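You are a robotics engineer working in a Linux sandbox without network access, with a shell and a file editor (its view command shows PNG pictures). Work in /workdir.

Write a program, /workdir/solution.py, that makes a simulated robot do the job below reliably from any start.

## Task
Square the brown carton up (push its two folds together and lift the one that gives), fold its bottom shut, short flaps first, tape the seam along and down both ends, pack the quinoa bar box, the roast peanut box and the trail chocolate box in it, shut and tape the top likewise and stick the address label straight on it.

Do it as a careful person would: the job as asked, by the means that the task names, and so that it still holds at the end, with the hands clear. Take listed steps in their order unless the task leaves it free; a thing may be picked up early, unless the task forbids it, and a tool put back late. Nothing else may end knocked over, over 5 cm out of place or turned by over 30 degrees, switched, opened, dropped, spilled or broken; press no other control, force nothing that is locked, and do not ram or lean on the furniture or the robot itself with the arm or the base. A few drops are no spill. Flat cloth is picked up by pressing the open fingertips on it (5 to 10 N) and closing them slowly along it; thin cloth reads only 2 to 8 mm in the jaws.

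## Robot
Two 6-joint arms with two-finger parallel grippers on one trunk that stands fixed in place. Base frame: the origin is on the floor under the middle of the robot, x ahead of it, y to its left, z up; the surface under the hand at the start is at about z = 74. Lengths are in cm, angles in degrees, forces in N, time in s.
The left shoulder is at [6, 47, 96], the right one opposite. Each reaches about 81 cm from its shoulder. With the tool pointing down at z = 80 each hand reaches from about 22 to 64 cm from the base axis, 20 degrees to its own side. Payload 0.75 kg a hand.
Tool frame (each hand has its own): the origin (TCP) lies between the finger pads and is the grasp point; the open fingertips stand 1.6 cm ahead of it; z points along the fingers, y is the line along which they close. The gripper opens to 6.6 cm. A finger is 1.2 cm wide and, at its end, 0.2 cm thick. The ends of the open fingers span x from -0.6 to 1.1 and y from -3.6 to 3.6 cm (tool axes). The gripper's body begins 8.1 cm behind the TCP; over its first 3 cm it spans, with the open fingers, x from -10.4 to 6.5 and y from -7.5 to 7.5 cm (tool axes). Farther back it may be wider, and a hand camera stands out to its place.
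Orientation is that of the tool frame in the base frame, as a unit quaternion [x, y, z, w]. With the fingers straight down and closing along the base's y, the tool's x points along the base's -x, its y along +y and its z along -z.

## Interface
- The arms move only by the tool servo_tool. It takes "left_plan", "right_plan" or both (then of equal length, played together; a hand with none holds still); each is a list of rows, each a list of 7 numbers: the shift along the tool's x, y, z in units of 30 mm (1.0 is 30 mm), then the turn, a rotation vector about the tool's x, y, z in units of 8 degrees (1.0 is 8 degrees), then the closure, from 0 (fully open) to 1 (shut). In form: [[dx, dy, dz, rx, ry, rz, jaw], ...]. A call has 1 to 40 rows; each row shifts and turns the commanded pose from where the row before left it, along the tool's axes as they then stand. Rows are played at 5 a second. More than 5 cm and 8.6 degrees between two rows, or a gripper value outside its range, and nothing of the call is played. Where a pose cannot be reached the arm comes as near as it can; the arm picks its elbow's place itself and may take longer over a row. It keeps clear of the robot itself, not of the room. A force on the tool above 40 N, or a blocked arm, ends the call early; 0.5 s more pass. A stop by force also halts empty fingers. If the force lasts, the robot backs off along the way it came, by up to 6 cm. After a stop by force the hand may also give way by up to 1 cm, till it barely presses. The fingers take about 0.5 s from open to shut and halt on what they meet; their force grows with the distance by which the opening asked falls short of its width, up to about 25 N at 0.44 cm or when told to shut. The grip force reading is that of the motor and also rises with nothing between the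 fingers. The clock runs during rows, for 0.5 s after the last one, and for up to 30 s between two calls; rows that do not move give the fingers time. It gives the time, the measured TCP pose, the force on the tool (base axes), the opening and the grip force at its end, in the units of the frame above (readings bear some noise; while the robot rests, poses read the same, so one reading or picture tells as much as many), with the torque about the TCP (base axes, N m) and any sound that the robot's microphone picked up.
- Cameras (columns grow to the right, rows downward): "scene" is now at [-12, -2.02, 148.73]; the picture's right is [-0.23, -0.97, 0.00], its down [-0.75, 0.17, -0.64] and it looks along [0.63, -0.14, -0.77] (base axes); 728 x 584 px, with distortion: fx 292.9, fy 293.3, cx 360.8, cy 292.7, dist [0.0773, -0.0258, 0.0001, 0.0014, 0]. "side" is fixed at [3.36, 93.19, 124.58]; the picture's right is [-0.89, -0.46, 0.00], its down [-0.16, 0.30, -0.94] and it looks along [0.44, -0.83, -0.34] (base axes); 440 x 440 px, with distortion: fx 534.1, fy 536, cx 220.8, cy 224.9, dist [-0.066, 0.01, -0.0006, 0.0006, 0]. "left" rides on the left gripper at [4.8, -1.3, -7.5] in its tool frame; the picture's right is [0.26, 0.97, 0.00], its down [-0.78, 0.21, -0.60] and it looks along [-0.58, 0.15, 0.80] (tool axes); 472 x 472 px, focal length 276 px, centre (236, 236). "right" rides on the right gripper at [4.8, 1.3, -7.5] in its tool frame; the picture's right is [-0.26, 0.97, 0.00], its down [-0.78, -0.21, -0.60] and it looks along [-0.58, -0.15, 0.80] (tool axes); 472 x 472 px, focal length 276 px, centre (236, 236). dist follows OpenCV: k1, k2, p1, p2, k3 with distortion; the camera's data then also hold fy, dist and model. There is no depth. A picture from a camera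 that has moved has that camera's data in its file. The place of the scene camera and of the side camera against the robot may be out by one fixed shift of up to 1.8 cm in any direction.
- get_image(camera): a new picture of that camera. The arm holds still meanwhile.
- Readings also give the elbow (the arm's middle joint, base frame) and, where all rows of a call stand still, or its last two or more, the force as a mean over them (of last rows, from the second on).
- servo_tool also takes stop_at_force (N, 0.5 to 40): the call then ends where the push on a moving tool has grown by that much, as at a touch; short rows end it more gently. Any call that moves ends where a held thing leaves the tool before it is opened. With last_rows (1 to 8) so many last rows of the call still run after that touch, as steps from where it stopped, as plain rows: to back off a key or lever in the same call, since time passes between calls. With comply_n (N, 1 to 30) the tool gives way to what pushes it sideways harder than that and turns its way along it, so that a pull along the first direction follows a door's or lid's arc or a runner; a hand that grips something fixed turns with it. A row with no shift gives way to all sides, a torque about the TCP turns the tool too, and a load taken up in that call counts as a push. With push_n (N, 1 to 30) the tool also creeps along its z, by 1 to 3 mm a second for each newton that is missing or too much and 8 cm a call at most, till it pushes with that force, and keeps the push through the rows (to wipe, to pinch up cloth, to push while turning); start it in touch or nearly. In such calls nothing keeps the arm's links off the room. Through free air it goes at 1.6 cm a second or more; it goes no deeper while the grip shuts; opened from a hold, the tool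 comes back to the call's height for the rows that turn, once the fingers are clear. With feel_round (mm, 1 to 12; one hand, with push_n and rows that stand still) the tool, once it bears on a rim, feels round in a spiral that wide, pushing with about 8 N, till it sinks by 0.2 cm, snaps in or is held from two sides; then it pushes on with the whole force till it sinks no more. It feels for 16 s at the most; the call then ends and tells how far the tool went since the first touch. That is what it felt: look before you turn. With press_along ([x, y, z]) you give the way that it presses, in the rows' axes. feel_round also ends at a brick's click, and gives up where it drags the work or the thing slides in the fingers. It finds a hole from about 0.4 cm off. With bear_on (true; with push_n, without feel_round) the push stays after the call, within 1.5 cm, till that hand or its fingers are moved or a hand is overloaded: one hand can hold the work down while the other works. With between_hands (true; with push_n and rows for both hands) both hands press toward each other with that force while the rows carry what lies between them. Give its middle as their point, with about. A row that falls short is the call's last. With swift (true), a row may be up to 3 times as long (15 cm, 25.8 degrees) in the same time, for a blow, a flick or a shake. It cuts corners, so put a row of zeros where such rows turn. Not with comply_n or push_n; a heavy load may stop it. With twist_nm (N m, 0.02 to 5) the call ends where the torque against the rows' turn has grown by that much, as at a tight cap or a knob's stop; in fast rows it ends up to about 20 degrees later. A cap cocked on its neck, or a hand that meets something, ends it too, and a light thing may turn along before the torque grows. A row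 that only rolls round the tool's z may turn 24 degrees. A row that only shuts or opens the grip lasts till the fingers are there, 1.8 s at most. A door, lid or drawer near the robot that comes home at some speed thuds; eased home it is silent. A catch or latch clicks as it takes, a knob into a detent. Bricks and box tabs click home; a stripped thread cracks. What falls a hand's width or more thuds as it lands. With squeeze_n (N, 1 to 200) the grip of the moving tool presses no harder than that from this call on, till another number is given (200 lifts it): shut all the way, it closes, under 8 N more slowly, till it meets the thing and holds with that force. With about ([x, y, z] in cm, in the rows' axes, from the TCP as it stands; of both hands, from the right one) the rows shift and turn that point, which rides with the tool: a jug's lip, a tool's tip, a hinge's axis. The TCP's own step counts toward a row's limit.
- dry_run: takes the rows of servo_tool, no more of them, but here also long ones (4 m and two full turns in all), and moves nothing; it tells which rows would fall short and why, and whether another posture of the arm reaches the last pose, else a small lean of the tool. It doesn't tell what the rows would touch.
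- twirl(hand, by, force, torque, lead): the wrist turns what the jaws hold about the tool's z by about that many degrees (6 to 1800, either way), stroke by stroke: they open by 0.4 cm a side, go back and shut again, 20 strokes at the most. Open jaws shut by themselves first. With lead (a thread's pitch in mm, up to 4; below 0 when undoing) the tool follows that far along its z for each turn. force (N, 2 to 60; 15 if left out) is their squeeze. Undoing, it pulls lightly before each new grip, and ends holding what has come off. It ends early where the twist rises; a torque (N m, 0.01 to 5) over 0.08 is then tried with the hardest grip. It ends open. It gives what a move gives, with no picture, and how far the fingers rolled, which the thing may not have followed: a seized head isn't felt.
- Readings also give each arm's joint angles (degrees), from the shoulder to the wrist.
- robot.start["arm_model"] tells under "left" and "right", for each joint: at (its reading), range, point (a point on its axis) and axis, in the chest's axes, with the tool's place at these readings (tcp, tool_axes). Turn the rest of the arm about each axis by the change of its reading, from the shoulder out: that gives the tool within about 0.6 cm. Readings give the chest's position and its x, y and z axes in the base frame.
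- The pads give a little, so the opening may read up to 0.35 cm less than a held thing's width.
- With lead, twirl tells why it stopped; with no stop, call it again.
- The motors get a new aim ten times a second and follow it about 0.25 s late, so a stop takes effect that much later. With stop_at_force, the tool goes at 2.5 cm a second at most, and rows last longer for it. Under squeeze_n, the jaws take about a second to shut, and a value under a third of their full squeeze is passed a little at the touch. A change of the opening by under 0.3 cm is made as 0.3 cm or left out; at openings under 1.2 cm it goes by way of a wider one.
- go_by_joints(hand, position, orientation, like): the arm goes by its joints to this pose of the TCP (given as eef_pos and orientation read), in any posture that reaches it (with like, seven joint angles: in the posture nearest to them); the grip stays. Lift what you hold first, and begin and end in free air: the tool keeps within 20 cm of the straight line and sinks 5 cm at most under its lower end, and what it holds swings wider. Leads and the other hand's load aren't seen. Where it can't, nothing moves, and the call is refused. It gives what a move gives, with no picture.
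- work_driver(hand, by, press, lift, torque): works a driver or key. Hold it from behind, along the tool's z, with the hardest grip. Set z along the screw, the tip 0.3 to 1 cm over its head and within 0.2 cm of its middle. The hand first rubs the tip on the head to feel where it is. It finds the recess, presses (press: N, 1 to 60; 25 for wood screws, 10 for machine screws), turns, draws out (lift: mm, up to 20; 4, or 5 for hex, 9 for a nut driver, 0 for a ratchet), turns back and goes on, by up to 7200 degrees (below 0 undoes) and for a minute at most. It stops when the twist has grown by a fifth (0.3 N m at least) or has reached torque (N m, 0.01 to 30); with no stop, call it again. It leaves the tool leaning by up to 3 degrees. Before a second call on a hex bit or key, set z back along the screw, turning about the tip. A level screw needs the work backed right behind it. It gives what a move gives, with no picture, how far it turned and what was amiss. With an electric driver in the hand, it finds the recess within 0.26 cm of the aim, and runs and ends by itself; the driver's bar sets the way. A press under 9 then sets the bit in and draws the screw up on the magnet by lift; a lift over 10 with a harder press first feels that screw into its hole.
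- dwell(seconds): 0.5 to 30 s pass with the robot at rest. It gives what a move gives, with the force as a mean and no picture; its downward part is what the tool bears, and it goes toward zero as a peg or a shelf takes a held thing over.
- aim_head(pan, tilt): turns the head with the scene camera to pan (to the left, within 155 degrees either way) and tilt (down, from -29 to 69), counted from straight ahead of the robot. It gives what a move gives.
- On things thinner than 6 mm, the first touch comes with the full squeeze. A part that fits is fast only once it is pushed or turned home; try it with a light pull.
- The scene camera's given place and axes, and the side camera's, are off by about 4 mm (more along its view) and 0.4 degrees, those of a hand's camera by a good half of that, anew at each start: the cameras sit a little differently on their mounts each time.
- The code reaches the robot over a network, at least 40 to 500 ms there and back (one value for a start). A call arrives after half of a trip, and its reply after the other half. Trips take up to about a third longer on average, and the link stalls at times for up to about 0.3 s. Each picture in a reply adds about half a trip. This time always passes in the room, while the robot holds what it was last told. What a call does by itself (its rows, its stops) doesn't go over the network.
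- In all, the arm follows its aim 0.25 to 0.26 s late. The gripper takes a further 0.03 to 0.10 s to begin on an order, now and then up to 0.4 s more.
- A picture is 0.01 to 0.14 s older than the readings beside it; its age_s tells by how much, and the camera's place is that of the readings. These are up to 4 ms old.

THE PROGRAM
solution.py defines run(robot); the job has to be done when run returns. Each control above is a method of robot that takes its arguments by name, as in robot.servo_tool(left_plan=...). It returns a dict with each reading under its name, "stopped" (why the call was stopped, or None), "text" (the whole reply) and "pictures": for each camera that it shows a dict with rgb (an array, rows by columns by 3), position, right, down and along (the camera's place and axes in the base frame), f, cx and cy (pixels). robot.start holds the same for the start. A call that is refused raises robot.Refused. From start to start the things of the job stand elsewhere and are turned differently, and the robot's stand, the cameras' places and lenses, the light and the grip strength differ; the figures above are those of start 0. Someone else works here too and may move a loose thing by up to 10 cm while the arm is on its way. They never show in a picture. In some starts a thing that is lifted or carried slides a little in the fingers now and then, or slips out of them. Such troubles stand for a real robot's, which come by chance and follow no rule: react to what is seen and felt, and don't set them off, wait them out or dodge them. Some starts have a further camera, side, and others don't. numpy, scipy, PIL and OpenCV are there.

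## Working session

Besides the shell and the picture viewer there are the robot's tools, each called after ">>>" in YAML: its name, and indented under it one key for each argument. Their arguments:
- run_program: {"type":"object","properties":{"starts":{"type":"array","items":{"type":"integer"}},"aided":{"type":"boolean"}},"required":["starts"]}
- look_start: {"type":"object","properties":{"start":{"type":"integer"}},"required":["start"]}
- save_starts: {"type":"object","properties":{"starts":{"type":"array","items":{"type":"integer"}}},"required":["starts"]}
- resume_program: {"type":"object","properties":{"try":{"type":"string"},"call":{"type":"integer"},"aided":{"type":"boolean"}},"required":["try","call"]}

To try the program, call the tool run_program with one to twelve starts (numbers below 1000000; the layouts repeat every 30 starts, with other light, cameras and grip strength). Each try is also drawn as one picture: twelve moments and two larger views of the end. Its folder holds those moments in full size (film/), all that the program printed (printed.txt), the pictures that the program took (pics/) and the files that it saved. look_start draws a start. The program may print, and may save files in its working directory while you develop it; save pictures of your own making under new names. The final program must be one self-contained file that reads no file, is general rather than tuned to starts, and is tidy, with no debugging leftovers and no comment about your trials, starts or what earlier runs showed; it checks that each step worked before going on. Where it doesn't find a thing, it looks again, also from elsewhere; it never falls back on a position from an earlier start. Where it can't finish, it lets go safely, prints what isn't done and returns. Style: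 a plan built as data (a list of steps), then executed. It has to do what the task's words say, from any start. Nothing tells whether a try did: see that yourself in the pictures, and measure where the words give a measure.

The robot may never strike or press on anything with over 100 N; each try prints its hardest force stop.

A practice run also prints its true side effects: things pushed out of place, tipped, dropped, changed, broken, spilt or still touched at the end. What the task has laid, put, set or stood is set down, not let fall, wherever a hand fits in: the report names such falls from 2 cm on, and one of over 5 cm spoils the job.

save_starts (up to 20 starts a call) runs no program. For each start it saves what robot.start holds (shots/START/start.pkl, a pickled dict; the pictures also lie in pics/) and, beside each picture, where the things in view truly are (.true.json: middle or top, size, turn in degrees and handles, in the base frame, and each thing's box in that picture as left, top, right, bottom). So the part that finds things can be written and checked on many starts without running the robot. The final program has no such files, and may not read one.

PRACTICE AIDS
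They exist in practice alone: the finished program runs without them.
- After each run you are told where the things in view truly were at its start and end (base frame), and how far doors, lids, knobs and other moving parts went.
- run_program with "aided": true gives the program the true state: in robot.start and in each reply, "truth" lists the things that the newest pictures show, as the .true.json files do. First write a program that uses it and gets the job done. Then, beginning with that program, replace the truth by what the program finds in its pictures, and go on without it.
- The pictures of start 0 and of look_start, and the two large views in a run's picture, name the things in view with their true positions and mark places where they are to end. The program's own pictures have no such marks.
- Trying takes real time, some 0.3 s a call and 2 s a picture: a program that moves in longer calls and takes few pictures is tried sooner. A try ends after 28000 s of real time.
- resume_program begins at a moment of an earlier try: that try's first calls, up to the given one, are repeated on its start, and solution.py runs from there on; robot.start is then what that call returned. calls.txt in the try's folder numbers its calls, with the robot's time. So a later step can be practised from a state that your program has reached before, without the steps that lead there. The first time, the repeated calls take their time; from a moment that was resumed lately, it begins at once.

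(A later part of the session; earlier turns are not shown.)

```bash
cd /workdir && cat src/60_tape.py
```

```text
class TapeRun:
    """One run of the tape gun: up the far wall, along the seam and down the near wall."""

    def __init__(self, job):
        self.job, self.body, self.arm = job, job.body, job.right
        self.trim = 0.0     # sideways correction that has proved to lay tape
        self.sink = 0.0     # how far below its goal the roller should ride to press hard enough

    def roll(self, along, up, lean, facing=0, force=0.0):
        """The hand's pose with the roller on a spot of the seam's line and the gun leaning toward its way."""
        rim, yaw = self.job.carton.seam
        way, side = heading(yaw), heading(yaw + 90)
        normal, ahead = Z * cos(facing) + way * sin(facing), -Z * cos(lean) - way * sin(lean)
        axes = np.column_stack([ahead, np.cross(side, ahead), side]) @ self.job.gun_hold.T
        roller = rim + way * along + side * self.trim + Z * (CARD + up) + normal * ROLLER_RADIUS
        return Pose(roller - axes @ self.arm.lever, axes, 0.0, -normal * force)

    def go(self, *spots, step=0.5):
        self.body.go(self.arm, *[self.roll(*spot) for spot in spots], step=step, swing=4, free=False)

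    def steer(self, *spots):
        self.body.insist({self.arm: [self.roll(*spot) for spot in spots]}, normal=Z, step=0.5, swing=4)

    def gauge(self, least=5.5, bare=False):
        """See how the gun sits in the hand and where the carton stands; tells whether the gun showed clearly.

        Unless the gun is bare, the tape that trails from the roller hides all but its sideways shift.
        """
        job, arm, hand, view = self.job, self.arm, self.arm.pose, self.job.look()
        axes = hand.axes @ job.gun_hold
        middle, axes, clarity = fit_held_gun(view, hand.p + hand.axes @ arm.lever - axes @ ROLLER, axes)
        if clarity > least:
            shift = (middle + axes @ ROLLER - hand.p - hand.axes @ arm.lever) @ axes * vec(bare, bare, 1)
            job.gun_hold = hand.axes.T @ axes if bare else job.gun_hold @ turn(Y, -np.degrees(shift[2] / (ROLLER - GUN_GRIP)[0]))
            arm.lever = arm.lever + job.gun_hold @ shift
        job.glance(view)
        return clarity > 3

    def tries(self, rips=1):
        """Counts the tries of a stroke, the later ones a little to either side, till the tape has been heard to unroll."""
        trim, self.body.sounds = self.trim, ""
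        for again, self.trim in enumerate([trim] + sorted((0, -0.9, 0.9), key=lambda other: abs(other - trim))):
            yield again
            if self.body.sounds.count("rip") >= rips:
                return
        self.trim = trim

    def on_wall(self, out, lean, start, stop, least):
        """Roll over an end wall with no more force than it takes, since that force pries the grip open."""
        def spot(up, force=0.0):
            return END * out, up, lean, 90 * out, force

        self.go(spot(start))
        for force in range(least, 14, 2):
            self.go(spot(start, force))
            if "rip" in self.body.sounds:
                self.body.sounds = "rip"        # the stroke has to unroll tape too, however many presses did
                break
        self.go(spot(start, force + 1), spot(stop, force + 1), spot(stop), step=0.3)

    @staticmethod
    def on_top(along, up=0.0, force=0.0):
        return along, up, np.interp(along, [-10, -3, 4, 9, 11], [0, 8, 20, 36, 42]), 0, force

    def touch_down(self, along):
        self.steer(*[self.on_top(along, 0.8)] * 2)
        self.gauge()
        self.steer(*[self.on_top(along, 0.8)] * 2)
        self.sink = np.clip(self.arm.lag[2] + 0.75, -0.4, 0.45)
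        self.go(self.on_top(along), self.on_top(along, 0, 12))
        self.press_on(along)

    def press_on(self, along):
        """Roll on along the top; how deep the hand sinks there tells where the roller truly is."""
        self.steer(self.on_top(along, 0, 12))
        if along < 9:
            self.arm.lever = self.arm.lever + self.arm.pose.axes[2] * np.clip(self.arm.lag[2] - self.sink, -0.3, 0.5)

    def along_top(self, *stations):
        for start, stop in zip(stations, stations[1:]):
            for again in self.tries():
                if again:
                    self.go(self.on_top(stop), self.on_top(stop, 0.8))
                    self.touch_down(max(start - 1, -10.2))
                self.press_on(stop + 0.5 * (again > 0 and stop < 9))

    def far_half(self):
        for lean in range(-25, 0, 4):
            above = (-END - 2.5, 3, lean + 10, -90)
            if inverse("right", *self.roll(*above)[:2])[2] > STRAIGHT - 5:
                break
        self.body.go(self.arm, *self.arm.through(inverse("right", *self.roll(*above)[:2])))
        for again in self.tries(2):
            self.go(above, step=1.0)
            if not self.gauge(bare="rip" not in self.body.sounds):
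                raise Trouble("the tape gun has shifted in the hand")
            self.go(above, (-END - 2, -4.2, lean, -90), step=1.5)
            self.on_wall(-1, lean, -4.2, -0.5, 10 if again else 9)
        self.go((-END - 0.5, 1.8, lean / 2, -90))
        self.touch_down(-10.2)
        self.along_top(-10.2, -7.6, -5.2, -2.8)

    def near_half(self):
        self.gauge()
        self.along_top(-2.8, -0.3, 2.3, 4.9, 7.5, 10.1)
        self.trim += 0.5        # the tape's pull draws the soft waist aside
        self.go((END - 0.5, 0, 44, 0, 4), (END + 1.2, 0, 50))
        self.steer(*[(END + 0.8, 0, 56, 90)] * 2)
        for again in self.tries(2):
            self.go((END + 0.5, -1.9, 62, 90))
            self.body.relax()
            if again:
                self.gauge(1.5)
            self.on_wall(1, 62, -1.9, -5.7, 9 if again else 7)
        self.cut()
        self.go((END + 3, -4, 36, 90), (END + 3, 6, 25, 90), (0, 8, 10), step=1.5)

    def cut(self):
        """Tip the gun till its blade meets the wall and the tape is heard to part."""
        self.body.sounds = ""
        for force in (5, 8, 11):
            self.go((END, -4.4, 50, 90), (END + 0.4, -4, 34, 90, force), (END + 0.4, -4, 36, 90))
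            if "snap" in self.body.sounds:
                break
```

```bash
cd /workdir && sed -n 1,440p src/50_job.py
```

```text
# ---------------------------------------------------------------- the job

SURVEY = np.array([[0, -20, 152, 80, 38, -42], [18, -42, 152, -4, 26, 60], [58, -36, 162, -90, 30, 38],
                   [78, -4, 134, -62, 64, 96], [64, 0, 98, -20, 72, 70], [54, -16, 104, 4, 60, 72],
                   [50, -2, 106, 12, 56, 34], [50, 22, 60, -40, 74, -18]], float)
DOWN = frame(-Z, y=Y)
LYING = np.column_stack([-Y, Z, -X])
AJAR = 12       # least angle of the carton's walls at which a fingertip gets under the fold
SQUARED = 72    # least angle of its walls once it has been squared up
PITCH = 21      # by how much the hand leans back as it packs
LEEWAY = 2.0    # how far beside the lying carton the fingertips come down
END = LONG / 2 + CARD
TAPE_SPOTS = np.array([(-END, -2.9), (-END, -2), *[(along, 0.4) for along in range(-10, 11, 2)], (END, -1.8), (END, -2.8)])

# Where the carton stands for each kind of work: how far in from the table's edge, and its y, for a near and for a far table.
SPOTS = {"folding": ((12, 12), (-13, -8.5)), "taping": ((9.5, 9.5), (-14.5, -12)),
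         "rolling": ((11, 11), (-9, -8)), "packing": ((7.5, 6.5), (-1.5, 2.5))}

# A way to bear on the carton: its merit, the pose in the carton's axes and how far the fingers point down at each station.
Bearing = namedtuple("Bearing", "merit grip dips")


class Job:
    def __init__(self, robot):
        self.robot, self.body = robot, Body(robot)
        self.left, self.right = self.body.arms
        self.head = np.zeros(6)     # error of the scene camera
        self.corner = None          # near left corner of the table
        self.things = {}            # Blocks of what stands on the table, by name
        self.carton = None          # the carton as last seen
        self.hoped = []             # where it may have been taken since
        self.flaps = np.zeros(8)    # the angles at which its flaps should rest
        self.home = None            # where the tape gun belongs
        self.gun_hold = None        # the gun's axes in the hand
        self.fresh_tape = False     # whether tape has been laid and not yet checked
        self.put_back = {}          # for each hand that carries something, how to set it down again
        self.attempt = 0

    # ------------------------------------------------------------ looking

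    def look(self, arm=None):
        name = "scene" if arm is None else arm.side
        view = View(self.robot.get_image(camera=name)["pictures"][name], arm)
        return view.correct(self.head) if arm is None else view.correct(arm.mount, arm.zero)

    def seek(self, name, fit):
        """Find a thing with the scene camera; failing that, look again, and then from above with each hand."""
        for arm in (None, None, *self.body.arms):
            if arm is not None:
                self.body.go(arm, *self.route(arm, Pose(MIRROR[arm.side] @ vec(30, -26, 110), DOWN, OPEN)))
            found = fit(self.look(arm))
            if arm is not None:
                self.withdraw(arm)
            if found is not None:
                return found
        raise Trouble(f"the {name} was not found")

    def on_table(self, view):
        return within(view, Block(self.corner + vec(21, -55, 2), 0, vec(42, 110, 4)))

    def find_box(self, name):
        """Look for one box; the others are noted where they show."""
        def fit(view):
            region = self.on_table(view) & ~within(view, self.things["gun"])
            boxes = {other: fit_box(view, other, region) for other in BOXES if other == name or other in self.things}
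            self.things.update({other: box for other, box in boxes.items() if box is not None})
            return boxes[name]

        return self.seek(name, fit)

    def find_gun(self):
        """Find the tape gun; also tells which side it has up."""
        def fit(view):
            fits = ((fit_gun(view, self.on_table(view), side), side) for side in (1, -1))
            return next((found for found in fits if found[0]), None)

        self.things["gun"], side = self.seek("tape gun", fit)
        return self.things["gun"], side

    def label_in(self, view):
        return fit_label(view, within(view, Block(self.corner + vec(26, -30, FEEDER[2]), 0, vec(30, 36, 0))))

    def find_label(self):
        label = self.seek("address label", self.label_in)
        self.things["label"], self.things["feeder"] = label, feeder_of(label)
        return label

    def find_carton(self):
        guesses = [guess._replace(wall=wall, flaps=self.flaps) for guess in [self.carton] + self.hoped
                   for wall in ((2, 14, 24, 40, 60, 78, 90) if guess.lying and guess.wall < SQUARED else (guess.wall,))]

        def fit(view):
            fits = []
            for radius, spin, enough in ((12, 24, 0.42), (24, 72, 0.34)):
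                fits.append(fit_carton(view, guesses, radius, range(-spin, spin + 1, 4), self.corner[0]))
                found, seen = max(fits, key=lambda fit: fit[1])
                if seen > (enough if view.arm is None else 0.48):
                    return found
            expected = min(np.linalg.norm(found.middle - guess.middle) for guess in guesses) < 3
            return found if expected and seen > 0.23 and view.arm is None else None

        self.carton, self.hoped, self.body.stirred = self.seek("carton", fit), [], False
        self.things["carton"] = self.carton._replace(flaps=self.flaps).block()
        return self.carton

    def find_flat(self, beyond=0.0):
        """Find the lying carton; gives a spot at or beyond its left fold, the direction to the other fold and the angle of its walls."""
        carton = self.find_carton()
        along, half = carton.axes[:, 0], (LONG + WIDE * cos(carton.wall)) / 2
        return at_height(carton.middle - along * (half + beyond), TABLE), yaw_of(along), carton.wall

    def find_seam(self):
        """Find the upright carton, unless it has just been seen."""
        if not (self.find_carton() if self.body.stirred else self.carton).upper.any():
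            raise Trouble("the carton is not upright")
        return self.carton.seam

    def glance(self, view, radius=2):
        """Follow a slight shift of the shut carton while the hands are over it; tells whether it is still there."""
        shut = self.carton._replace(flaps=np.where(self.carton.upper, 90, self.flaps))
        found, seen = fit_carton(view, [shut], radius, range(-2 * radius, 2 * radius + 1, 4), self.corner[0])
        if seen > 0.3:
            self.carton = found
        return seen > 0.3

    def take_stock(self):
        self.corner = find_corner(self.look())
        gun, _ = self.find_gun()
        self.home = gun._replace(yaw=gun.yaw + np.clip(16 - self.gun_skew(gun), 0, 23))
        self.carton = Carton(self.corner + vec(17, -62, 0), LYING, 2)
        self.find_carton()
        self.find_label()
        for name in BOXES:
            self.find_box(name)

    # ------------------------------------------------------------ moving about

    def retreat(self):
        """After a trouble: ease off, come clear, set down what is still held and withdraw."""
        body = self.body
        body.relax()
        body.move({arm: [arm.pose] for arm in body.arms}, free=False)
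        self.put_back = {arm: chore for arm, chore in self.put_back.items() if arm.opening > 1}
        for arm in body.arms:
            if arm not in self.put_back:
                arm.lever, gap = Z * TIP, max(arm.gap, 2.0)
                clear = [shifted(backed(arm.pose, back), Z * back / 6, gap) for back in (3, 6)]
                body.go(arm, Pose(gap=gap), Pose(), *[pose for pose in clear if reach(arm.side, [pose]) > 0], free=False)
                self.withdraw(arm)
        for chore in list(self.put_back.values()):
            chore()

    def withdraw(self, *arms):
        """Lift the hands and take them out of the scene camera's way."""
        arms = arms or self.body.arms
        rests = {arm: Pose(MIRROR[arm.side] @ vec(30, -44 if arm is self.left else -62, 104), DOWN, OPEN) for arm in arms}
        arms = [arm for arm in arms if np.linalg.norm(arm.pose.p - rests[arm].p) > 3]
        if arms:
            self.body.move({arm: self.route(arm, rests[arm]) for arm in arms})

    def route(self, arm, pose, over=None):
        """Waypoints to a pose by way of a safe height."""
        over = self.ceiling() if over is None else over
        stops = [arm.pose, self.raised(arm, arm.pose, over), self.raised(arm, pose, over), pose]
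        return [point for a, b in zip(stops, stops[1:]) for point in arm.leg(a, b)]

    def ceiling(self):
        return max([TABLE + 8] + [block.corners()[:, 2].max() for block in self.things.values()]) + 3

    @staticmethod
    def raised(arm, pose, over):
        """The pose lifted till the hand is above a height; drawn in or tipped down if that is out of reach."""
        inward = unit(at_height(MIRROR[arm.side] @ SHOULDER - pose.p, 0))
        pivot = unit(np.cross(Z, pose.axes[:, 2]) + 1e-6)
        for tilt, pull in sorted(np.ndindex(5, 13), key=lambda change: 4 * change[0] + change[1]):
            high = Pose(pose.p + inward * pull, turn(pivot, 10 * tilt) @ pose.axes, pose.gap)
            high = shifted(high, Z * max(0.0, over - hand_points(high)[:, 2].min()))
            if reach(arm.side, [high]) > min(reach(arm.side, [pose]) - 1, 0):
                return high
        return pose

    def others(self, *names):
        return [block for name, block in self.things.items() if name not in names]

    def calibrate(self):
        self.robot.aim_head(pan=-12, tilt=47)
        self.withdraw()
        views = [self.look()]
        for k in range(len(SURVEY)):
            self.body.fly({arm: Pose(*forward(arm.side, SURVEY[(k + lead) % len(SURVEY)]), OPEN)
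                           for arm, lead in ((self.left, 4), (self.right, 0))})
            views += [self.look(arm) for arm in self.body.arms]
        errors, agreeing, _ = solve_errors(views)
        if agreeing < 300:
            raise Trouble("the cameras do not agree")
        for arm, row in zip(self.body.arms, errors):
            arm.mount, arm.zero = row[:6], row[6:]
        self.head = errors[2, :6]
        self.withdraw()

    # ------------------------------------------------------------ the small boxes

    def grip_for(self, name, pitches=(0, 12, -12, 24, -24)):
        """The most upright pose in which the left hand can take a box across its width, or None."""
        box = self.things[name]
        for pitch in pitches:
            for yaw in (wrap(box.yaw + 45, 180) - 45, wrap(box.yaw + 45, 180) + 135):
                grip = Pose(at_height(box.middle, box.middle[2] + box.size[2] / 2),
                            frame(heading(yaw, 90 - pitch), y=heading(yaw + 90)), OPEN)
                poses = [grip, backed(grip, 3), backed(grip, 6)]
                if reach("left", poses) > 3 and clearance(poses, self.others(name)) > 0.7:
                    return grip
        return None

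    def slide_box(self, name, goal):
        """Draw a box over the table with two fingertips on its top."""
        box, options = self.things[name], []
        whole = at_height(goal - box.middle, 0)
        top = at_height(box.middle, TABLE + box.size[2]) - unit(whole) * 0.5
        ways, leans = np.outer((1, 0.6, 0.3), whole), (0, 15, -15, 30, -30, 42, -42)
        for arm, way, yaw, lean in product(self.body.arms, ways, (box.yaw + 90, box.yaw - 90), leans):
            pose = tip_pose(top, frame(heading(yaw, 90 - lean), y=heading(yaw + 90)), 4.0)
            poses = [pose, backed(pose, 4), backed(pose, 8), shifted(pose, way), shifted(pose, way + 4 * Z)]
            room = min(clearance(poses, self.others(name) + [TABLETOP]), 2) * 8 + min(reach(arm.side, poses) - 3, 0) * 20
            options.append((room - abs(lean) / 10 - 2 * np.linalg.norm(whole - way), arm, way, pose))
        _, arm, way, pose = max(options, key=lambda option: option[0])
        self.body.go(arm, *self.route(arm, backed(pose, 8)), backed(pose, 2))
        self.body.go(arm, shifted(pose, -0.45 * Z), step=0.6)
        self.body.go(arm, shifted(pose, way * (1 + 0.6 / np.linalg.norm(way)) - 0.45 * Z), step=1.0, free=False)
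        self.body.go(arm, shifted(arm.pose, Z), backed(arm.pose, 5), step=1.5, free=False)
        self.withdraw(arm)

    def take_box(self, name, *pitches):
        """Grip a box with the left hand and lift it a little."""
        arm = self.left
        for _ in range(6):
            self.find_box(name)
            grip = self.grip_for(name, *pitches)
            if grip is None:
                self.slide_box(name, self.open_spot(name, *pitches))
                continue
            self.body.go(arm, *self.route(arm, backed(grip, 6)))
            view, box = self.look(arm), self.things[name]
            self.things[name] = box = fit_box(view, name, within(view, box._replace(size=box.size + vec(4, 4, 0)))) or box
            grip = self.grip_for(name, *pitches) or grip
            if np.linalg.norm((grip.p - box.middle)[:2]) < 1.5:
                self.body.go(arm, backed(grip, 6), backed(grip, 3.5), grip, step=1.0)
                self.body.go(arm, Pose(gap=0.0), squeeze_n=12)
                if abs(arm.opening - box.size[1]) < 0.6:
                    self.put_back[arm] = partial(self.set_down, grip)
                    self.body.go(arm, backed(grip, 4, 0.0), step=1.2, free=False)
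                    return grip
                self.body.go(arm, Pose(gap=OPEN), Pose(), backed(grip, 6), free=False)
            self.withdraw(arm)
        raise Trouble(f"the {name} could not be picked up")

    def set_down(self, pose):
        """Stand the box in the left hand on the table."""
        arm = self.left
        self.body.go(arm, *self.route(arm, shifted(pose, 2 * Z, 0.0), self.ceiling() + 2))
        self.body.go(arm, pose._replace(gap=0.0), step=0.6)
        self.put_back.pop(arm, None)
        self.body.go(arm, Pose(gap=OPEN), free=False)
        self.body.go(arm, backed(pose, 5, OPEN))
        self.withdraw(arm)

    def open_spot(self, name, *pitches):
        """The nearest free place to which a box can be slid so that the left hand can take it."""
        box = self.things[name]
        ways = [far * heading(135 + yaw) for far in (4, 6, 8, 11, 14, 18) for yaw in sorted(np.arange(-180, 180, 22.5), key=abs)]
        nearest, leftmost = min(self.corner[0] + 4, box.middle[0] - 0.1), max(self.corner[1] - 3.5, box.middle[1] + 0.1)

        def free(way):
            (x, y, _), swept = box.middle + way, np.linspace(box.corners(), box.corners() + way, 6)
            gaps = np.array([block.distance(swept).min(1) for block in self.others(name)])
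            return x > nearest and y < leftmost and (gaps > np.minimum(gaps[:, :1] - 0.1, 0.3)).all()

        def handy(way):
            self.things[name] = box._replace(middle=box.middle + way)
            grip, self.things[name] = self.grip_for(name, *pitches), box
            return grip is not None

        for shortfalls, way in product(((0, 1.5), (0.7,)), filter(free, ways)):
            if all(handy(way - short * unit(way)) for short in shortfalls):
                return box.middle + way
        raise Trouble(f"the {name} is out of reach")

    def set_aside(self, name, ahead, inset):
        """Clear the work area: put a box by the table's left edge."""
        grip, arm, box = self.take_box(name), self.left, self.things[name]
        spin = turn(Z, wrap(-90 - yaw_of(np.cross(grip.axes[:, 1], Z))))
        middle = at_height(self.corner + vec(ahead, -inset, 0), box.middle[2])
        self.set_down(Pose(middle + spin @ (grip.p - box.middle), spin @ grip.axes))
        if np.linalg.norm(self.find_box(name).middle - middle) > 5:
            raise Trouble(f"the {name} is still in the way")

    def pack(self, name, across, floor, facing, lean):
        """Set a box down in the carton, so far right of the seam and above the table.  The hand leans so that its body fits in."""
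        body, arm = self.body, self.left
        rim, yaw = self.find_seam()
        if self.attempt and self.is_packed(name):
            return
        place, tilt = at_height(rim + heading(yaw + 90) * across, TABLE + floor), turn(heading(yaw), lean)
        over = Pose(rim + heading(yaw + 90) + 4 * Z, frame(heading(yaw + facing, 90 - PITCH), y=heading(yaw + facing + 90)), 0.0)
        if reach("left", [over, Pose(place + 10 * Z, tilt @ over.axes)]) < 2:
            raise Trouble("the carton stands too far from the left hand")
        self.take_box(name, (PITCH,))
        _, width, height = self.things[name].size
        down = Pose(place + tilt @ Z * height + Z * abs(sin(lean)) * width / 2, tilt @ over.axes, 0.0)
        body.go(arm, *self.route(arm, over, self.ceiling() + 1))
        body.go(arm, shifted(down, 5 * Z), step=1.2)
        body.go(arm, shifted(down, 0.2 * Z), step=0.6, free=False)
        del self.things[name], self.put_back[arm]
        body.go(arm, Pose(gap=width + 0.6), Pose(), free=False)
        body.go(arm, backed(down, 1.5, arm.gap), shifted(down, 5 * Z, arm.gap), over._replace(gap=arm.gap), step=1.2, free=False)
        if not self.is_packed(name):
            raise Trouble(f"the {name} is not in the carton")

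    def is_packed(self, name):
        """Look into the carton from above with the left hand."""
        arm, (rim, yaw) = self.left, self.carton.seam
        over = Pose(rim + 5 * Z + 1.3 * heading(yaw + 90), frame(heading(yaw + 90, 78), y=heading(yaw + 180)), arm.gap)
        if np.linalg.norm(arm.pose.p - over.p) > 5:
            self.body.go(arm, *self.route(arm, over))
        view = self.look(arm)
        self.withdraw(arm)
        contents = Block(at_height(rim, TABLE + 4), yaw, vec(LONG, WIDE, 8))
        packed = cover(view, np.cumsum(tinted(view.rgb, BOXES[name][1]), 1), contents.corners()) > 8
        if packed:
            self.things.pop(name, None)
        return packed

    # ------------------------------------------------------------ squaring the carton

    def flat_spot(self):
        return vec(self.corner[0] + 8, min(self.corner[1] - 32, -2), TABLE)

    def draw_flat(self):
        """Slide the flat carton to where both hands reach its folds."""
        body, goal = self.body, self.flat_spot()

        def press(arm, fold, yaw, up=0.0, push=np.zeros(3)):
            axes, gap = (frame(heading(-82, 45), x=-Z), 0.0) if arm is self.left else (frame(-Z, y=-heading(yaw)), OPEN)
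            return tip_pose(fold + heading(yaw) * spots[arm] + Z * (1.2 + up), axes, gap, push)

        for _ in range(5):
            fold, yaw, angle = self.find_flat()
            if angle > AJAR or np.linalg.norm(fold - goal) < 2.5 and abs(yaw + 90) < 6:
                return
            spots = {self.left: 2, self.right: 29}
            if reach("left", [press(self.left, fold, yaw, up) for up in (0, 5)]) < 2 or clearance([press(self.left, fold, yaw)], self.others("carton")) < 1:
                spots = {self.right: 19}
            beside = min(fold[1] + max((DEEP / 2 + FLAP) * cos(yaw), -3) - 0.5, goal[1])       # so that the far corner passes the label feeder
            stages = [(fold + (vec(goal[0], beside, TABLE) - fold) * t, yaw - (yaw + 90) * t) for t in (0.3, 0.7, 1)] + [(goal, -90)] * 2
            self.hoped = [Carton(goal - Y * (LONG + WIDE) / 2, LYING, 2)]
            body.move({arm: self.route(arm, press(arm, fold, yaw, 2)) for arm in spots})
            body.move({arm: [press(arm, fold, yaw), press(arm, fold, yaw, 0, -6 * Z)] for arm in spots}, step=0.6)
            body.insist({arm: [press(arm, *stage, 0, -6 * Z) for stage in stages] for arm in spots}, normal=Z, step=1.5, swing=3)
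            body.relax()
            body.move({arm: [press(arm, goal, -90), press(arm, goal, -90, 5)] for arm in spots}, step=1.5, free=False)
            self.withdraw()
        raise Trouble("the flat carton could not be moved into place")

    def meet_folds(self, stop, lift, along):
        """Bring the hands down beside the two folds; the right one slides the carton up to the left one."""
        beside = {self.left: shifted(stop, -0.1 * along), self.right: shifted(lift, 2 * LEEWAY * along)}
        self.body.move({arm: self.route(arm, shifted(pose, 2 * Z)) for arm, pose in beside.items()})
        self.body.move({arm: [beside[arm], beside[arm]._replace(push=pose.push * Z), pose._replace(push=pose.push * Z), pose]
                        for arm, pose in zip(beside, (stop, lift))}, step=0.55)

    def open_flat(self):
        """Push the folds together and lift the right one.  Sliding on the table sets each fingertip's edge on its crease."""
        body, left, right = self.body, self.left, self.right
        fold, yaw, angle = self.find_flat(LEEWAY)
        along = heading(yaw)
        if angle > AJAR:
            return

        def stop(force):
            return tip_pose(fold - 0.1 * along + 0.2 * Z, frame(heading(yaw, 45), y=-Z), 0.0, force * along - 4 * Z)

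        def lift(angle, force, down=0.0):
            return tip_pose(fold + along * (LONG + 0.3 + WIDE * cos(angle)) + Z * WIDE * sin(angle),
                            frame(heading(yaw + 180, 45), x=-Z), OPEN, -along * force - Z * down)

        def play(*stages):
            body.move({left: [stop(force) for _, force in stages], right: [lift(*stage) for stage in stages]}, step=0.7, free=False)

        self.meet_folds(stop(8), lift(max(angle, 2), 9, 3), along)
        play((10, 9), (16, 16), (24, 20))
        play((32, 12), (40, 8), (58, 6))
        body.wait(6)
        play((45, 4), (30, 0))
        body.move({left: [shifted(stop(0), Z - 3 * along)], right: [shifted(lift(25, 0), 3 * along)]}, step=1.0, free=False)
        self.withdraw()

    def square_up(self):
        """Raise the right fold well past square and hold it there, so that the tube stays square."""
        body, left, right = self.body, self.left, self.right
        fold, yaw, start = self.find_flat(LEEWAY)
        along = heading(yaw)
        if start < AJAR:
            raise Trouble("the carton has not opened")

        def stop(force):
            return tip_pose(fold - 0.3 * along + 0.55 * Z, frame(heading(yaw, 45), x=-Z), OPEN, force * (along - 0.6 * Z))

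        def lift(angle, force=0.0, down=0.0):
            """One finger's pad bears on the fold and the other fingertip on the upper wall."""
            axes, slope = frame(heading(yaw + 180, 74), y=-along), max(angle, 74)
            corner = fold + along * (LONG + CARD * sin(angle) + WIDE * cos(angle)) + Z * (2 * CARD + WIDE * sin(angle))
            pad = corner - OPEN * cos(74) * (Z + along * cos(slope) / sin(slope))
            return tip_pose(pad + axes[:, 1] * OPEN / 2, axes, OPEN, -along * force - Z * down)

        self.meet_folds(stop(4), shifted(lift(start), 0.3 * Z), along)
        rise = [(angle, 5, max(angle - 55, 0) / 4) for angle in range(int(start) + 8, 81, 8)] + [(86, 3, 16)]
        body.move({left: [stop(4)], right: [lift(*stage) for stage in rise]}, step=1.0, free=False)
        body.wait(4)
        body.go(left, shifted(stop(0), Z - 5 * along), shifted(stop(0), 12 * Z - 16 * along), free=False)
        body.go(right, *[lift(*stage) for stage in ((95, 3, 16), (105, 2, 12), (115, 1, 9), (126, 0, 7), (138, 0, 6))], step=1.0, free=False)
        body.wait(10)
        body.go(right, *[lift(angle, 0, max(angle - 100, 0) / 6) for angle in range(125, 84, -10)], backed(lift(85), 4), step=1.0, free=False)
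        self.things["carton"] = Block(fold + along * 11 + Z * 7.7, yaw, vec(22.7, 25, 15.4))
        self.withdraw()
        if self.find_carton().wall < SQUARED:
            raise Trouble("the carton does not stay square")

    # ------------------------------------------------------------ carrying the carton

    def bearings(self, arm, stations, face, spot):
        """The ways in which a hand can bear on a wall at every station."""
        blocks, options = self.others("carton") + [TABLETOP, TRUNK], []
        for phase, tilt, flip in product(range(0, 360, 15), (12, 18, 24, 36), (1, -1)):
            across = turn(face, phase) @ Z
            axes = frame(across * sin(tilt) - face * cos(tilt), x=flip * across)
            grip = tip_pose(spot + face * (WIDE / 2 + CARD + 0.6 * sin(tilt)), axes, 0.0)
            held = [place.holds(grip) for place in stations]
            poses = [backed(held[0], 3), *held, backed(held[-1], 3)]
            joints = np.array([inverse(arm.side, *pose[:2]) for pose in poses])
```

```bash
cd /workdir && sed -n 440,870p src/50_job.py
```

```text
            joints = np.array([inverse(arm.side, *pose[:2]) for pose in poses])
            room, travel = min((joints - LOWEST).min(), (HIGHEST - joints).min(), 12), abs(np.diff(joints, axis=0)).max()
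            if room > 0 and travel < 45:
                merit = room + np.interp(clearance(poses, blocks), [-3, 1.5, 2.5], [-60, 9, 15]) - travel / 4 - tilt / 6
                options.append(Bearing(merit, grip, [-pose.axes[2, 2] for pose in held]))
        if not options:
            raise Trouble(f"the {arm.side} hand cannot follow the carton")
        return options

    def carry(self, stations, spot):
        """Hold the carton between the hands by its long walls and take it through stations."""
        side, squeeze = Y * np.sign(stations[0].axes[1, 1]), 9
        faces = {self.left: side, self.right: -side}

        def merit(pair):
            """Fingers that point down slide up the wall, so those of one hand must always be about level."""
            dip = np.min([bearing.dips for bearing in pair], 0).max()
            return sum(bearing.merit for bearing in pair) - np.interp(dip, [0.1, 0.21, 0.5], [0, 1, 40])

        pair = max(product(*(self.bearings(arm, stations, face, spot) for arm, face in faces.items())), key=merit)

        def at(place, force=0.0, off=0.0):
            return {arm: place.holds(shifted(bearing.grip, face * off)._replace(push=-face * force))
                    for (arm, face), bearing in zip(faces.items(), pair)}

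        def play(*stages, **options):
            self.body.move({arm: [stage[arm] for stage in stages] for arm in faces}, **options)

        self.hoped = stations[-1:]
        self.body.move({arm: self.route(arm, pose) for arm, pose in at(stations[0], off=3).items()})
        play(at(stations[0]), at(stations[0], squeeze), step=0.7)
        for k in range(1, len(stations), 2):
            play(*[at(place, squeeze) for place in stations[k:k + 2]], step=1.2, swing=4, free=False)
            if np.linalg.norm(self.left.tip - self.right.tip) < WIDE - 0.3:
                raise Trouble("the carton has slipped from the hands")
        play(at(stations[-1]), at(stations[-1], off=3), step=0.8, free=False)
        self.check_turned(stations[-1])

    def check_turned(self, goal):
        self.things["carton"] = goal.block()
        self.withdraw()
        if self.find_carton().axes[2] @ goal.axes[2] < 0.7:
            raise Trouble("the carton has not turned")

    def stand_up(self):
        """Take the lying tube by its upper bottom flap and turn it so that its bottom is up."""
        body, arm, carton = self.body, self.right, self.find_carton()
        if not carton.lying:
            return
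        stations = [Carton(place.middle - 4 * Y * sin(18 * k), turn(Z, np.interp(k, [3, 9], [0, -96])) @ place.axes, place.wall)
                    for k, place in enumerate(carton.way_to(self.spot("packing"), turn(Z, -90)))]
        grip = Pose(heading(carton.wall) * WIDE / 2 + vec(0, CARD / 2, DEEP / 2 + FLAP - 2.2), frame(-Z, x=X) @ turn(Y, -18), 0.0)
        first, *poses = [place.holds(grip) for place in stations[:1] + stations[3:]]
        first = first._replace(axes=turn(carton.axes[:, 0], -18) @ first.axes)      # pitched, so that the hand clears the trunk
        body.go(arm, *self.route(arm, backed(first, 5, OPEN)))
        body.go(arm, first._replace(gap=OPEN), step=1.0)
        body.go(arm, Pose(gap=0.0), squeeze_n=20)
        self.hoped = stations[-1:]
        body.go(arm, *poses, step=1.0, swing=3, free=False)
        body.go(arm, Pose(gap=OPEN), free=False)
        body.go(arm, backed(poses[-1], 5, OPEN))
        self.check_turned(stations[-1])

    def turn_over(self):
        """Roll the carton onto an end wall and from there onto its taped bottom."""
        carton = self.find_carton()
        near = -np.sign(carton.axes[1, 1])
        upright = turn(Z, -8) @ np.diag([-near, -near, 1.0])
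        if carton.axes[2, 2] > 0.7:
            self.carry(carton.way_to(self.spot("rolling"), turn(heading(82), 90) @ upright), near * 6 * X + 0.8 * Z)
        if self.carton.axes[2, 2] > -0.7:
            self.carry(self.carton.way_to(self.spot("packing"), turn(heading(82), 180) @ upright), -3.8 * Z)

    def spot(self, work):
        ahead, y = (np.interp(self.corner[0], [27, 32.5], pair) for pair in SPOTS[work])
        return vec(self.corner[0] + ahead, min(y, self.corner[1] - 25.8), 0)

    # ------------------------------------------------------------ flaps

    def upper_flaps(self, short):
        """The numbers of two upper flaps, left and right."""
        carton = self.carton
        leftward = np.array([-Y, Y, X, -X]) @ carton.axes.T @ heading(carton.seam[1] - (0 if short else 90))
        return carton.upper.argmax() + np.array([leftward.argmax(), leftward.argmin()])

    def check_flaps(self, short, angles, slack):
        """See that the flaps on the left and on the right have not stopped short of given angles."""
        numbers = self.upper_flaps(short)
        travel, self.flaps[numbers] = angles - self.flaps[numbers], angles
        seen = self.find_carton().flaps[numbers]
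        short_by = (angles - seen) * np.sign(travel)
        sprung = (slack < np.minimum(short_by, abs(travel))) & (short_by < abs(travel) + 12)
        if sprung.any() and self.attempt < 2:
            self.flaps[numbers] = np.where(sprung, seen, angles)
            raise Trouble("a flap has sprung back")

    def swing(self, spot, seam, slack):
        """Take the carton by a long flap and set it on a spot with its seam in a given direction."""
        body, arm, (rim, yaw) = self.body, self.right, self.find_seam()
        spot, (left, right) = at_height(self.spot(spot), rim[2]), self.flaps[self.upper_flaps(False)]
        side, angle, gap = ("right", right, OPEN) if right < 25 else ("left", left, 3.0)

        def miss(rim, yaw):
            return max(np.linalg.norm(rim - spot), abs(yaw - seam) / 2.4)

        def way(flip, skew):
            return [flap_pinch(side, rim + (spot - rim) * t, yaw + (seam - yaw) * t, angle, flip, 0, skew) for t in np.linspace(0, 1, 7)]

        def room(style):
            return min(reach("right", [backed(pose, back) for pose in way(*style) for back in (0, 5)]), 6) - abs(style[1]) / 10

        if miss(rim, yaw) < slack - self.attempt / 2 or self.carton.flaps[self.upper_flaps(False)].min() > 70:
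            return
        poses = way(*max(product((1, -1), range(-30, 31, 10)), key=room))
        body.go(arm, *self.route(arm, backed(poses[0], 5, gap)))
        body.go(arm, poses[0]._replace(gap=gap), step=1.2)
        body.go(arm, Pose(gap=0.0), squeeze_n=14)
        self.hoped = [self.carton._replace(middle=spot, axes=turn(Z, seam - yaw) @ self.carton.axes)]
        body.go(arm, *[shifted(pose, 0.8 * Z) for pose in poses], poses[-1], step=1.2, swing=4, free=False)
        body.go(arm, Pose(gap=gap), free=False)
        body.go(arm, backed(poses[-1], 5, gap))
        self.withdraw(arm)
        if miss(*self.find_seam()) > slack:
            raise Trouble("the carton did not come along")

    def bend(self, left, right):
        """Pinch each long flap, hold it at a first angle till it sets and let go at a second."""
        body, (rim, yaw) = self.body, self.find_seam()
        angles = {arm: (now, *then) for arm, now, then in zip(body.arms, self.flaps[self.upper_flaps(False)], (left, right))}

        def pinch(arm, stage, style, gap=0.0, back=0.0):
            return backed(flap_pinch(arm.side, rim, yaw, np.interp(stage, [0, 1, 2], angles[arm]), *style), back, gap)

        def room(arm, style):
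            return reach(arm.side, [pinch(arm, stage, style, back=4.5 * (stage in (0, 2))) for stage in np.linspace(0, 2, 25)])

        def play(stages, gap=0.0, back=0.0, **options):
            body.move({arm: [pinch(arm, stage, styles[arm], gap, back) for stage in stages] for arm in body.arms}, **options)

        staggers = [{arm: max(((1, along), (-1, along)), key=lambda style: room(arm, style)) for arm, along in zip(body.arms, stagger)}
                    for stagger in ((7, -1), (-1, 7))]
        styles = max(staggers, key=lambda option: min(room(arm, option[arm]) for arm in body.arms))
        body.move({arm: self.route(arm, pinch(arm, 0, styles[arm], OPEN, 4.5)) for arm in body.arms})
        play([0], OPEN, step=1.2)
        play([0], squeeze_n=200)
        play(np.linspace(0, 1, 9), step=0.8, swing=3, free=False)
        body.wait(10)
        play(np.linspace(1, 2, 4), step=0.8, swing=3, free=False)
        play([2], OPEN, free=False)
        play([2], OPEN, 4.5, step=1.5)
        self.withdraw()
        self.check_flaps(False, (left[1], right[1]), 20)

    def face_flaps(self, touches):
        """Bring the hands beside two opposite flaps; gives a function that turns {arm: stages of flap_press} into paths."""
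        rim, yaw = self.find_seam()
        presses = {arm: flap_press(arm.side, rim, yaw, touch) for arm, touch in touches.items()}
        self.body.move({arm: self.route(arm, press(0, 0, 3)) for arm, press in presses.items()})
        return lambda stages: {arm: [presses[arm](*stage) for stage in way] for arm, way in stages.items()}

    def break_crease(self, paths, folding, backing, stance):
        """Fold one flap level against the other hand; stance gives that hand's stage for a share of the thrust."""
        for angle in range(10, 91, 10):
            folding.strain[0] *= np.interp(angle, [50, 70], [1, 0])      # the soft waist would shoot ahead as the flap gives
            self.body.insist(paths({folding: [(angle,)], backing: [stance(max(cos(angle), 0))]}), step=0.8, swing=4)
            if folding.lag @ unit(folding.goal.push) > 2.2 or np.linalg.norm(backing.lag) > 2.5:
                raise Trouble("a flap is stuck")

    def fold_upright(self, paths, folding, backing, radius):
        """Fold one flap while the other hand backs the carton at a distance above the opposite crease."""
        self.body.move(paths({folding: [(0, 0, 2), (0, 0, 2), (0, 0)], backing: [(0, 0, 2), (0, 0, 2, radius), (0, 0, 0, radius)]}), step=0.8)
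        self.break_crease(paths, folding, backing, lambda share: (0, share, 0, radius))

    def splay(self, attempt=None):
        """Lean the long flaps outward, so that they do not pinch the short ones; if given an attempt, only then."""
        if attempt in (None, self.attempt):
            self.swing("packing", 174, 3.5)
            self.bend((-24, -10), (-24, -10))

    def fold_short(self, side, radius):
        """Break the crease of one short flap; the other hand backs the carton so far above its rim."""
        body = self.body
        folding, backing = body.arms if side == "left" else body.arms[::-1]
        paths = self.face_flaps({folding: HOOK, backing: PROP})
        self.fold_upright(paths, folding, backing, radius)
        body.wait(10)
        body.relax()
        body.move(paths({folding: [(80, 0.4), (50, 0), (50, 0, 2)],
                         backing: [(0, 0.2, 0, radius), (0, 0, 0, radius), (0, 0, 2, radius)]}), step=0.8, free=False)
        self.withdraw()
        self.check_flaps(True, (54 * (side == "left"), 54), 22)

    def set_short(self):
        """Hold both short flaps down till the fingers lie on the rim, so that they spring back to level."""
        body, paths = self.body, self.face_flaps({self.left: TUCK, self.right: TUCK})
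        body.move(paths({arm: [(30, 0, 2), (60, 0, 2), (60, 0)] for arm in body.arms}), step=1.0)
        body.insist(paths({arm: [(angle, min(1, (angle - 60) / 25)) for angle in np.linspace(60, 163 + 4 * self.attempt, 10)[1:]]
                           for arm in body.arms}), step=0.8)
        body.wait(12)
        body.relax()
        body.move(paths({arm: [(angle, 0) for angle in range(145, 94, -10)] + [(90, 0, 2)] for arm in body.arms}), step=0.8, free=False)
        self.withdraw()
        self.check_flaps(True, (88, 88), 14)

    def free_long(self):
        """If the long flaps have not given, a short one stands in their way: press those down again."""
        numbers = self.upper_flaps(False)
        if self.attempt and self.flaps[numbers].max() < 30:
            self.flaps[numbers] = 0
            self.splay()
            self.swing("folding", 91, 2.5)
            self.set_short()

    def fold_long(self):
        """Fold one long flap, which presses the short ones level, then the other; hold both till they set."""
        body = self.body
        first, second = body.arms if self.attempt == 2 else body.arms[::-1]
        paths = self.face_flaps({first: ASTRIDE, second: POKE})
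        self.fold_upright(paths, first, second, 3.0)
        self.flaps[self.upper_flaps(False)[body.arms.index(first)]] = 53
        body.relax()
        body.move(paths({first: [(90, 1.8)], second: [(0, 0, 1.5, 3.0), (0, 0, 1.5), (0, 0)]}), step=0.8, free=False)
        self.break_crease(paths, second, first, lambda share: (90, 1.8, 0, None, share))
        body.relax()
        body.move(paths({arm: [(90, 1.4)] for arm in body.arms}), free=False)
        body.wait(12)
        body.move(paths({arm: [(90, 0), (75, 0), (60, 0), (50, 0, 0.5), (50, 0, 2.5)] for arm in body.arms}), step=0.8, free=False)
        self.withdraw()
        self.check_flaps(False, (53, 53), 17)

    # ------------------------------------------------------------ taping

    @staticmethod
    def gun_grip(gun):
        return Pose(gun.middle + gun.axes @ GUN_GRIP, frame(heading(gun.yaw, 52), y=-gun.axes[:, 1]), OPEN)

    @staticmethod
    def gun_skew(gun):
        """By how much the gun points to the left of the right arm; the wrist needs some to take it from behind."""
        return wrap(gun.yaw - yaw_of(gun.middle - SHOULDER))

    def lay_gun_ready(self):
        """If the hand cannot take the gun as it lies, bring it round by its handle."""
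        for _ in range(4):
            (gun, side), home = self.find_gun(), self.home
            if side < 0 or abs(wrap(gun.yaw - home.yaw)) > 45 or np.linalg.norm(gun.middle - home.middle) > 15:
                self.fetch_gun(gun, side)
            elif self.gun_skew(gun) < min(13, self.gun_skew(home) - 4) or reach("right", [self.gun_grip(gun)]) < 1:
                way = [Block(gun.middle + (home.middle - gun.middle) * t, gun.yaw + wrap(home.yaw - gun.yaw) * t, GUN) for t in np.linspace(0, 1.05, 4)]
                self.lead_gun([handle_grip(place.middle + place.axes @ vec(-6, -1.8, 0.3), place.yaw, 85) for place in way])
            else:
                return
        raise Trouble("the tape gun does not lie ready to hand")

    def fetch_gun(self, gun, side):
        """Lift a fallen gun by the end of its handle till it hangs, stand it on its nose and lay it down at home, hub up."""
        home, grip = self.home, vec(-8.5, -1.8, 0)
        handle, spot = gun.middle + gun.axes @ (grip * vec(1, side, 1)), vec(48, home.middle[1], TABLE)
        facing = home.yaw + wrap(gun.yaw + 90 * (1 - side) - home.yaw)
        laying = (0, 31, 40), (0, 24, 40), (-5, 21, 48), (-9, 17, 62), (-9, 11, 76), (-6, 3.5, 80)      # ahead, up, pitch

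        def way(flip, pitch, laps):
            stations = [(handle, facing, pitch), (handle + 4 * Z, facing, pitch)]
            stations += [(spot + 31 * Z, yaw, 90) for yaw in np.linspace(facing + 360 * laps, home.yaw, 7)]
            stations += [(spot + home.axes @ vec(ahead, 0, up), home.yaw, slope) for ahead, up, slope in laying]
            return [handle_grip(*station, flip) for station in stations + [(home.middle + home.axes @ vec(-10, -1.8, 0.6), home.yaw, 80)]]

        def room(poses):
            joints = np.array([inverse("right", *pose[:2]) for pose in poses])
            return (min(reach("right", poses + [backed(poses[0], 6)]), 15) - abs(np.diff(joints, axis=0)).max() / 10
                    + 10 * min(clearance(poses[:2], self.others("gun")), 2) - 20 * poses[0].axes[2, 2])

        self.lead_gun(max((way(*style) for style in product((1, -1), range(50, 131, 10), (0, 1, -1))), key=room))

    def lead_gun(self, poses):
        """Grip the gun's handle at the first of some poses and let go at the last."""
        body, arm = self.body, self.right
        body.go(arm, *self.route(arm, backed(poses[0], 6, OPEN)))
        body.go(arm, poses[0]._replace(gap=OPEN), step=1.0)
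        body.go(arm, Pose(gap=0.0), squeeze_n=200)
        body.go(arm, *poses, step=1.0, swing=3, free=False)
        body.go(arm, Pose(gap=OPEN), Pose(), backed(poses[-1], 6, OPEN), free=False)
        self.withdraw(arm)

    def gun_lift(self, gun):
        """Joint angles with the gun just above a place, and high above it."""
        low = shifted(self.gun_grip(gun), 2.5 * Z)
        q = inverse("right", *low[:2])
        high = vec(min(low.p[0] - 5, self.corner[0] + 19), low.p[1], low.p[2] + 20)
        return q, np.r_[inverse("right", high, low.axes)[:3], q[3:]]

    def gun_approach(self, gun):
        """Joint angles with the open hand high above the gun, and just behind its handle."""
        grip = self.gun_grip(gun)
        q = inverse("right", *backed(grip, 7)[:2])
        return np.r_[inverse("right", grip.p + vec(-5, 0, 22.5), grip.axes)[:3], q[3:]], q

    def take_gun(self):
        body, arm, (gun, _) = self.body, self.right, self.find_gun()
        body.go(arm, *arm.through(self.gun_approach(gun)[0]))
        view = self.look(arm)
        gun = fit_gun(view, within(view, gun._replace(size=gun.size + vec(20, 20, 0)))) or gun
        grip = self.gun_grip(gun)
        body.go(arm, *arm.through(self.gun_approach(gun)[1]))
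        body.go(arm, grip, step=1.0)
        body.go(arm, Pose(gap=0.0), squeeze_n=200)
        if abs(arm.opening - 2.2) > 0.5:
            raise Trouble("the tape gun is not in the hand")
        self.put_back[arm] = self.put_gun
        self.gun_hold = grip.axes.T @ gun.axes @ turn(Y, 10)        # it tips till its handle meets the palm
        arm.lever = self.gun_hold @ (ROLLER - GUN_GRIP)
        body.go(arm, *arm.through(*self.gun_lift(gun)), step=1.5, free=False)

    def put_gun(self):
        body, arm, grip = self.body, self.right, self.gun_grip(self.home)
        low = self.carton.seam[0][2] + 8 - (arm.pose.p + arm.pose.axes @ arm.lever)[2]
        if low > 1:
            body.go(arm, self.raised(arm, arm.pose, hand_points(arm.pose)[:, 2].min() + low), step=1.5)
        body.go(arm, *arm.through(self.gun_lift(self.home)[1]))
        body.go(arm, *arm.through(self.gun_lift(self.home)[0]), step=2)
        body.go(arm, grip._replace(gap=0.0), step=0.5, free=False)
        arm.lever = Z * TIP
        self.put_back.pop(arm, None)
        body.go(arm, grip._replace(gap=0.0), Pose(gap=OPEN), Pose(), backed(grip, 7), step=1.5, free=False)
        body.go(arm, *arm.through(self.gun_approach(self.home)[0]))
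        self.things["gun"] = self.home
        self.withdraw(arm)

    def tape(self):
        """Tape the seam and down both ends; the left hand holds the flaps and the carton down."""
        if self.fresh_tape:
            return
        body, left, (rim, yaw) = self.body, self.left, self.find_seam()
        body.go(left, *self.route(left, straddle(rim, yaw, 6), rim[2] + 7))
        body.go(left, straddle(rim, yaw, 3.5, 4), straddle(rim, yaw, 0, 10), straddle(rim, yaw, 0, 19), step=0.7)
        if not self.glance(self.look()) or left.lag[2] < -1.5:
            raise Trouble("the flaps are not held shut")
        self.take_gun()
        run = TapeRun(self)
        run.far_half()
        body.go(left, straddle(rim, yaw), straddle(rim, yaw, 3), steady(rim, yaw, 3), steady(rim, yaw), steady(rim, yaw, 0, 19), step=1.0, free=False)
        run.near_half()
        self.flaps[self.carton.upper], self.fresh_tape = 90, True
        body.go(left, steady(rim, yaw), steady(rim, yaw, 4), free=False)
        self.withdraw(left)
        self.put_gun()

    def check_tape(self):
        """Look at the seam and the near end, and with the right hand at the seam and the far end."""
        self.fresh_tape = False
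        arm, (rim, yaw) = self.right, self.find_seam()
        way, across = heading(yaw), heading(yaw + 90)
        spots = rim + TAPE_SPOTS @ [way, Z]
        near = taped(self.look(), spots[2:], across)
        self.body.go(arm, *self.route(arm, Pose(rim - 18 * way + 3 * Z, frame(-Z + 0.25 * X + 0.13 * way, x=-way), OPEN)))
        far = taped(self.look(arm), spots[:-2], across)
        self.withdraw(arm)
        if not np.r_[far[:2], far[2:] | near[:-2], near[-2:]].all():
            raise Trouble("the tape has gaps")

    # ------------------------------------------------------------ the label

    def patch(self, across=3.1):
        """A place of the label's size on the carton's top, so far left of the seam."""
        rim, yaw = self.carton.seam
        return Block(rim + heading(yaw - 90) * across + 0.45 * Z, yaw - 180, LABEL)

    def label_skew(self):
        """The room that the left hand has to peel and lay the label, and the turn of the hand that gives the most."""
        def room(skew):
            grips = [label_grip(where, skew, up, 3.0) for where in (self.things["label"], self.patch()) for up in (0, 4, 11)]
            poses = grips + [backed(grip, 4) for grip in grips[::3]]
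            return min(reach("left", poses) / 3, clearance(poses[:3] + poses[6:7], self.others("label", "feeder")), 1.8) - abs(skew) / 100

        return max((room(skew), skew) for skew in range(-20, 75, 3))

    def nudge(self):
        """Push the shut carton a little away from the label's feeder."""
        arm, (rim, yaw) = self.left, self.carton.seam
        beside = steady(rim + 4.5 * heading(yaw - 90), yaw, -2.8)
        self.body.go(arm, *self.route(arm, beside))
        self.body.go(arm, shifted(beside, 5.3 * heading(yaw + 90)), beside, step=0.8)
        self.withdraw(arm)
        self.find_seam()

    def stick_label(self):
        """Peel the label off its feeder and lay it along the seam; the right hand holds it while the left lets go, then smooths it."""
        body, left, right = self.body, self.left, self.right
        self.find_seam()
        if self.attempt and self.is_labelled():
            return
        label = self.find_label()
        if self.label_skew()[0] < 0.6 and self.carton.middle[0] > self.corner[0] + 8:
            self.nudge()
        _, skew = self.label_skew()
        body.go(left, *self.route(left, backed(label_grip(label, skew, 0, 3.0), 4)))
        body.go(left, label_grip(label, skew, 0, 3.0), step=0.8)
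        body.go(left, Pose(gap=0.0), squeeze_n=200)
        body.go(left, *[label_grip(label, skew, up) for up in (1, 2, 3, 4, 5, 6.5, 11)], step=0.6, swing=3, free=False)
        body.go(left, *left.leg(left.pose, label_grip(self.patch(), skew, 10)), step=2)
        view = self.look()
        if self.label_in(view):
            raise Trouble("the label has stayed on its feeder")
        self.glance(view, 8)
        patch, seam = self.patch(), self.carton.seam[1]

        def press(along, force=0.0, up=0.0):
            return tip_pose(patch.middle + patch.axes[:, 0] * along + Z * (0.2 + up), frame(heading(seam, 70), x=-Z), 4.0, -Z * force)

        def dabs(*places):
            return [press(along, force, up) for along in places for force, up in ((0, 0.7), (0, 0), (8, 0), (8, 0), (0, 0))]

        body.go(left, *[label_grip(patch, skew, up) for up in (6.5, 5, 4)], step=0.6, swing=3)
        body.go(left, *[label_grip(patch, skew, up) for up in (3, 2, 1, 0.2)], step=0.4, swing=3, free=False)
        body.go(right, *self.route(right, press(4.9, 0, 3)))
        body.go(right, *dabs(4.9, 3.5, 2.1, 0.7)[:-1], step=0.6)
        loose, out = label_grip(patch, skew, 0.5, 1.2), 3 * heading(seam)
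        body.go(left, loose, Pose(), free=False)
        body.go(left, shifted(loose, out), step=0.4, free=False)
        body.go(left, shifted(backed(loose, 5), 2 * Z + out), free=False)
        body.go(right, press(0.7), press(0.7, 0, 0.7), *dabs(-0.7, -2.1, -3.5, -4.9), press(-4.9, 0, 3), step=0.6, free=False)
        self.withdraw()
        if not self.is_labelled():
            raise Trouble("the label is not on the carton")

    def is_labelled(self):
        return paler(self.look(), self.patch(), self.patch(-4.5))
```

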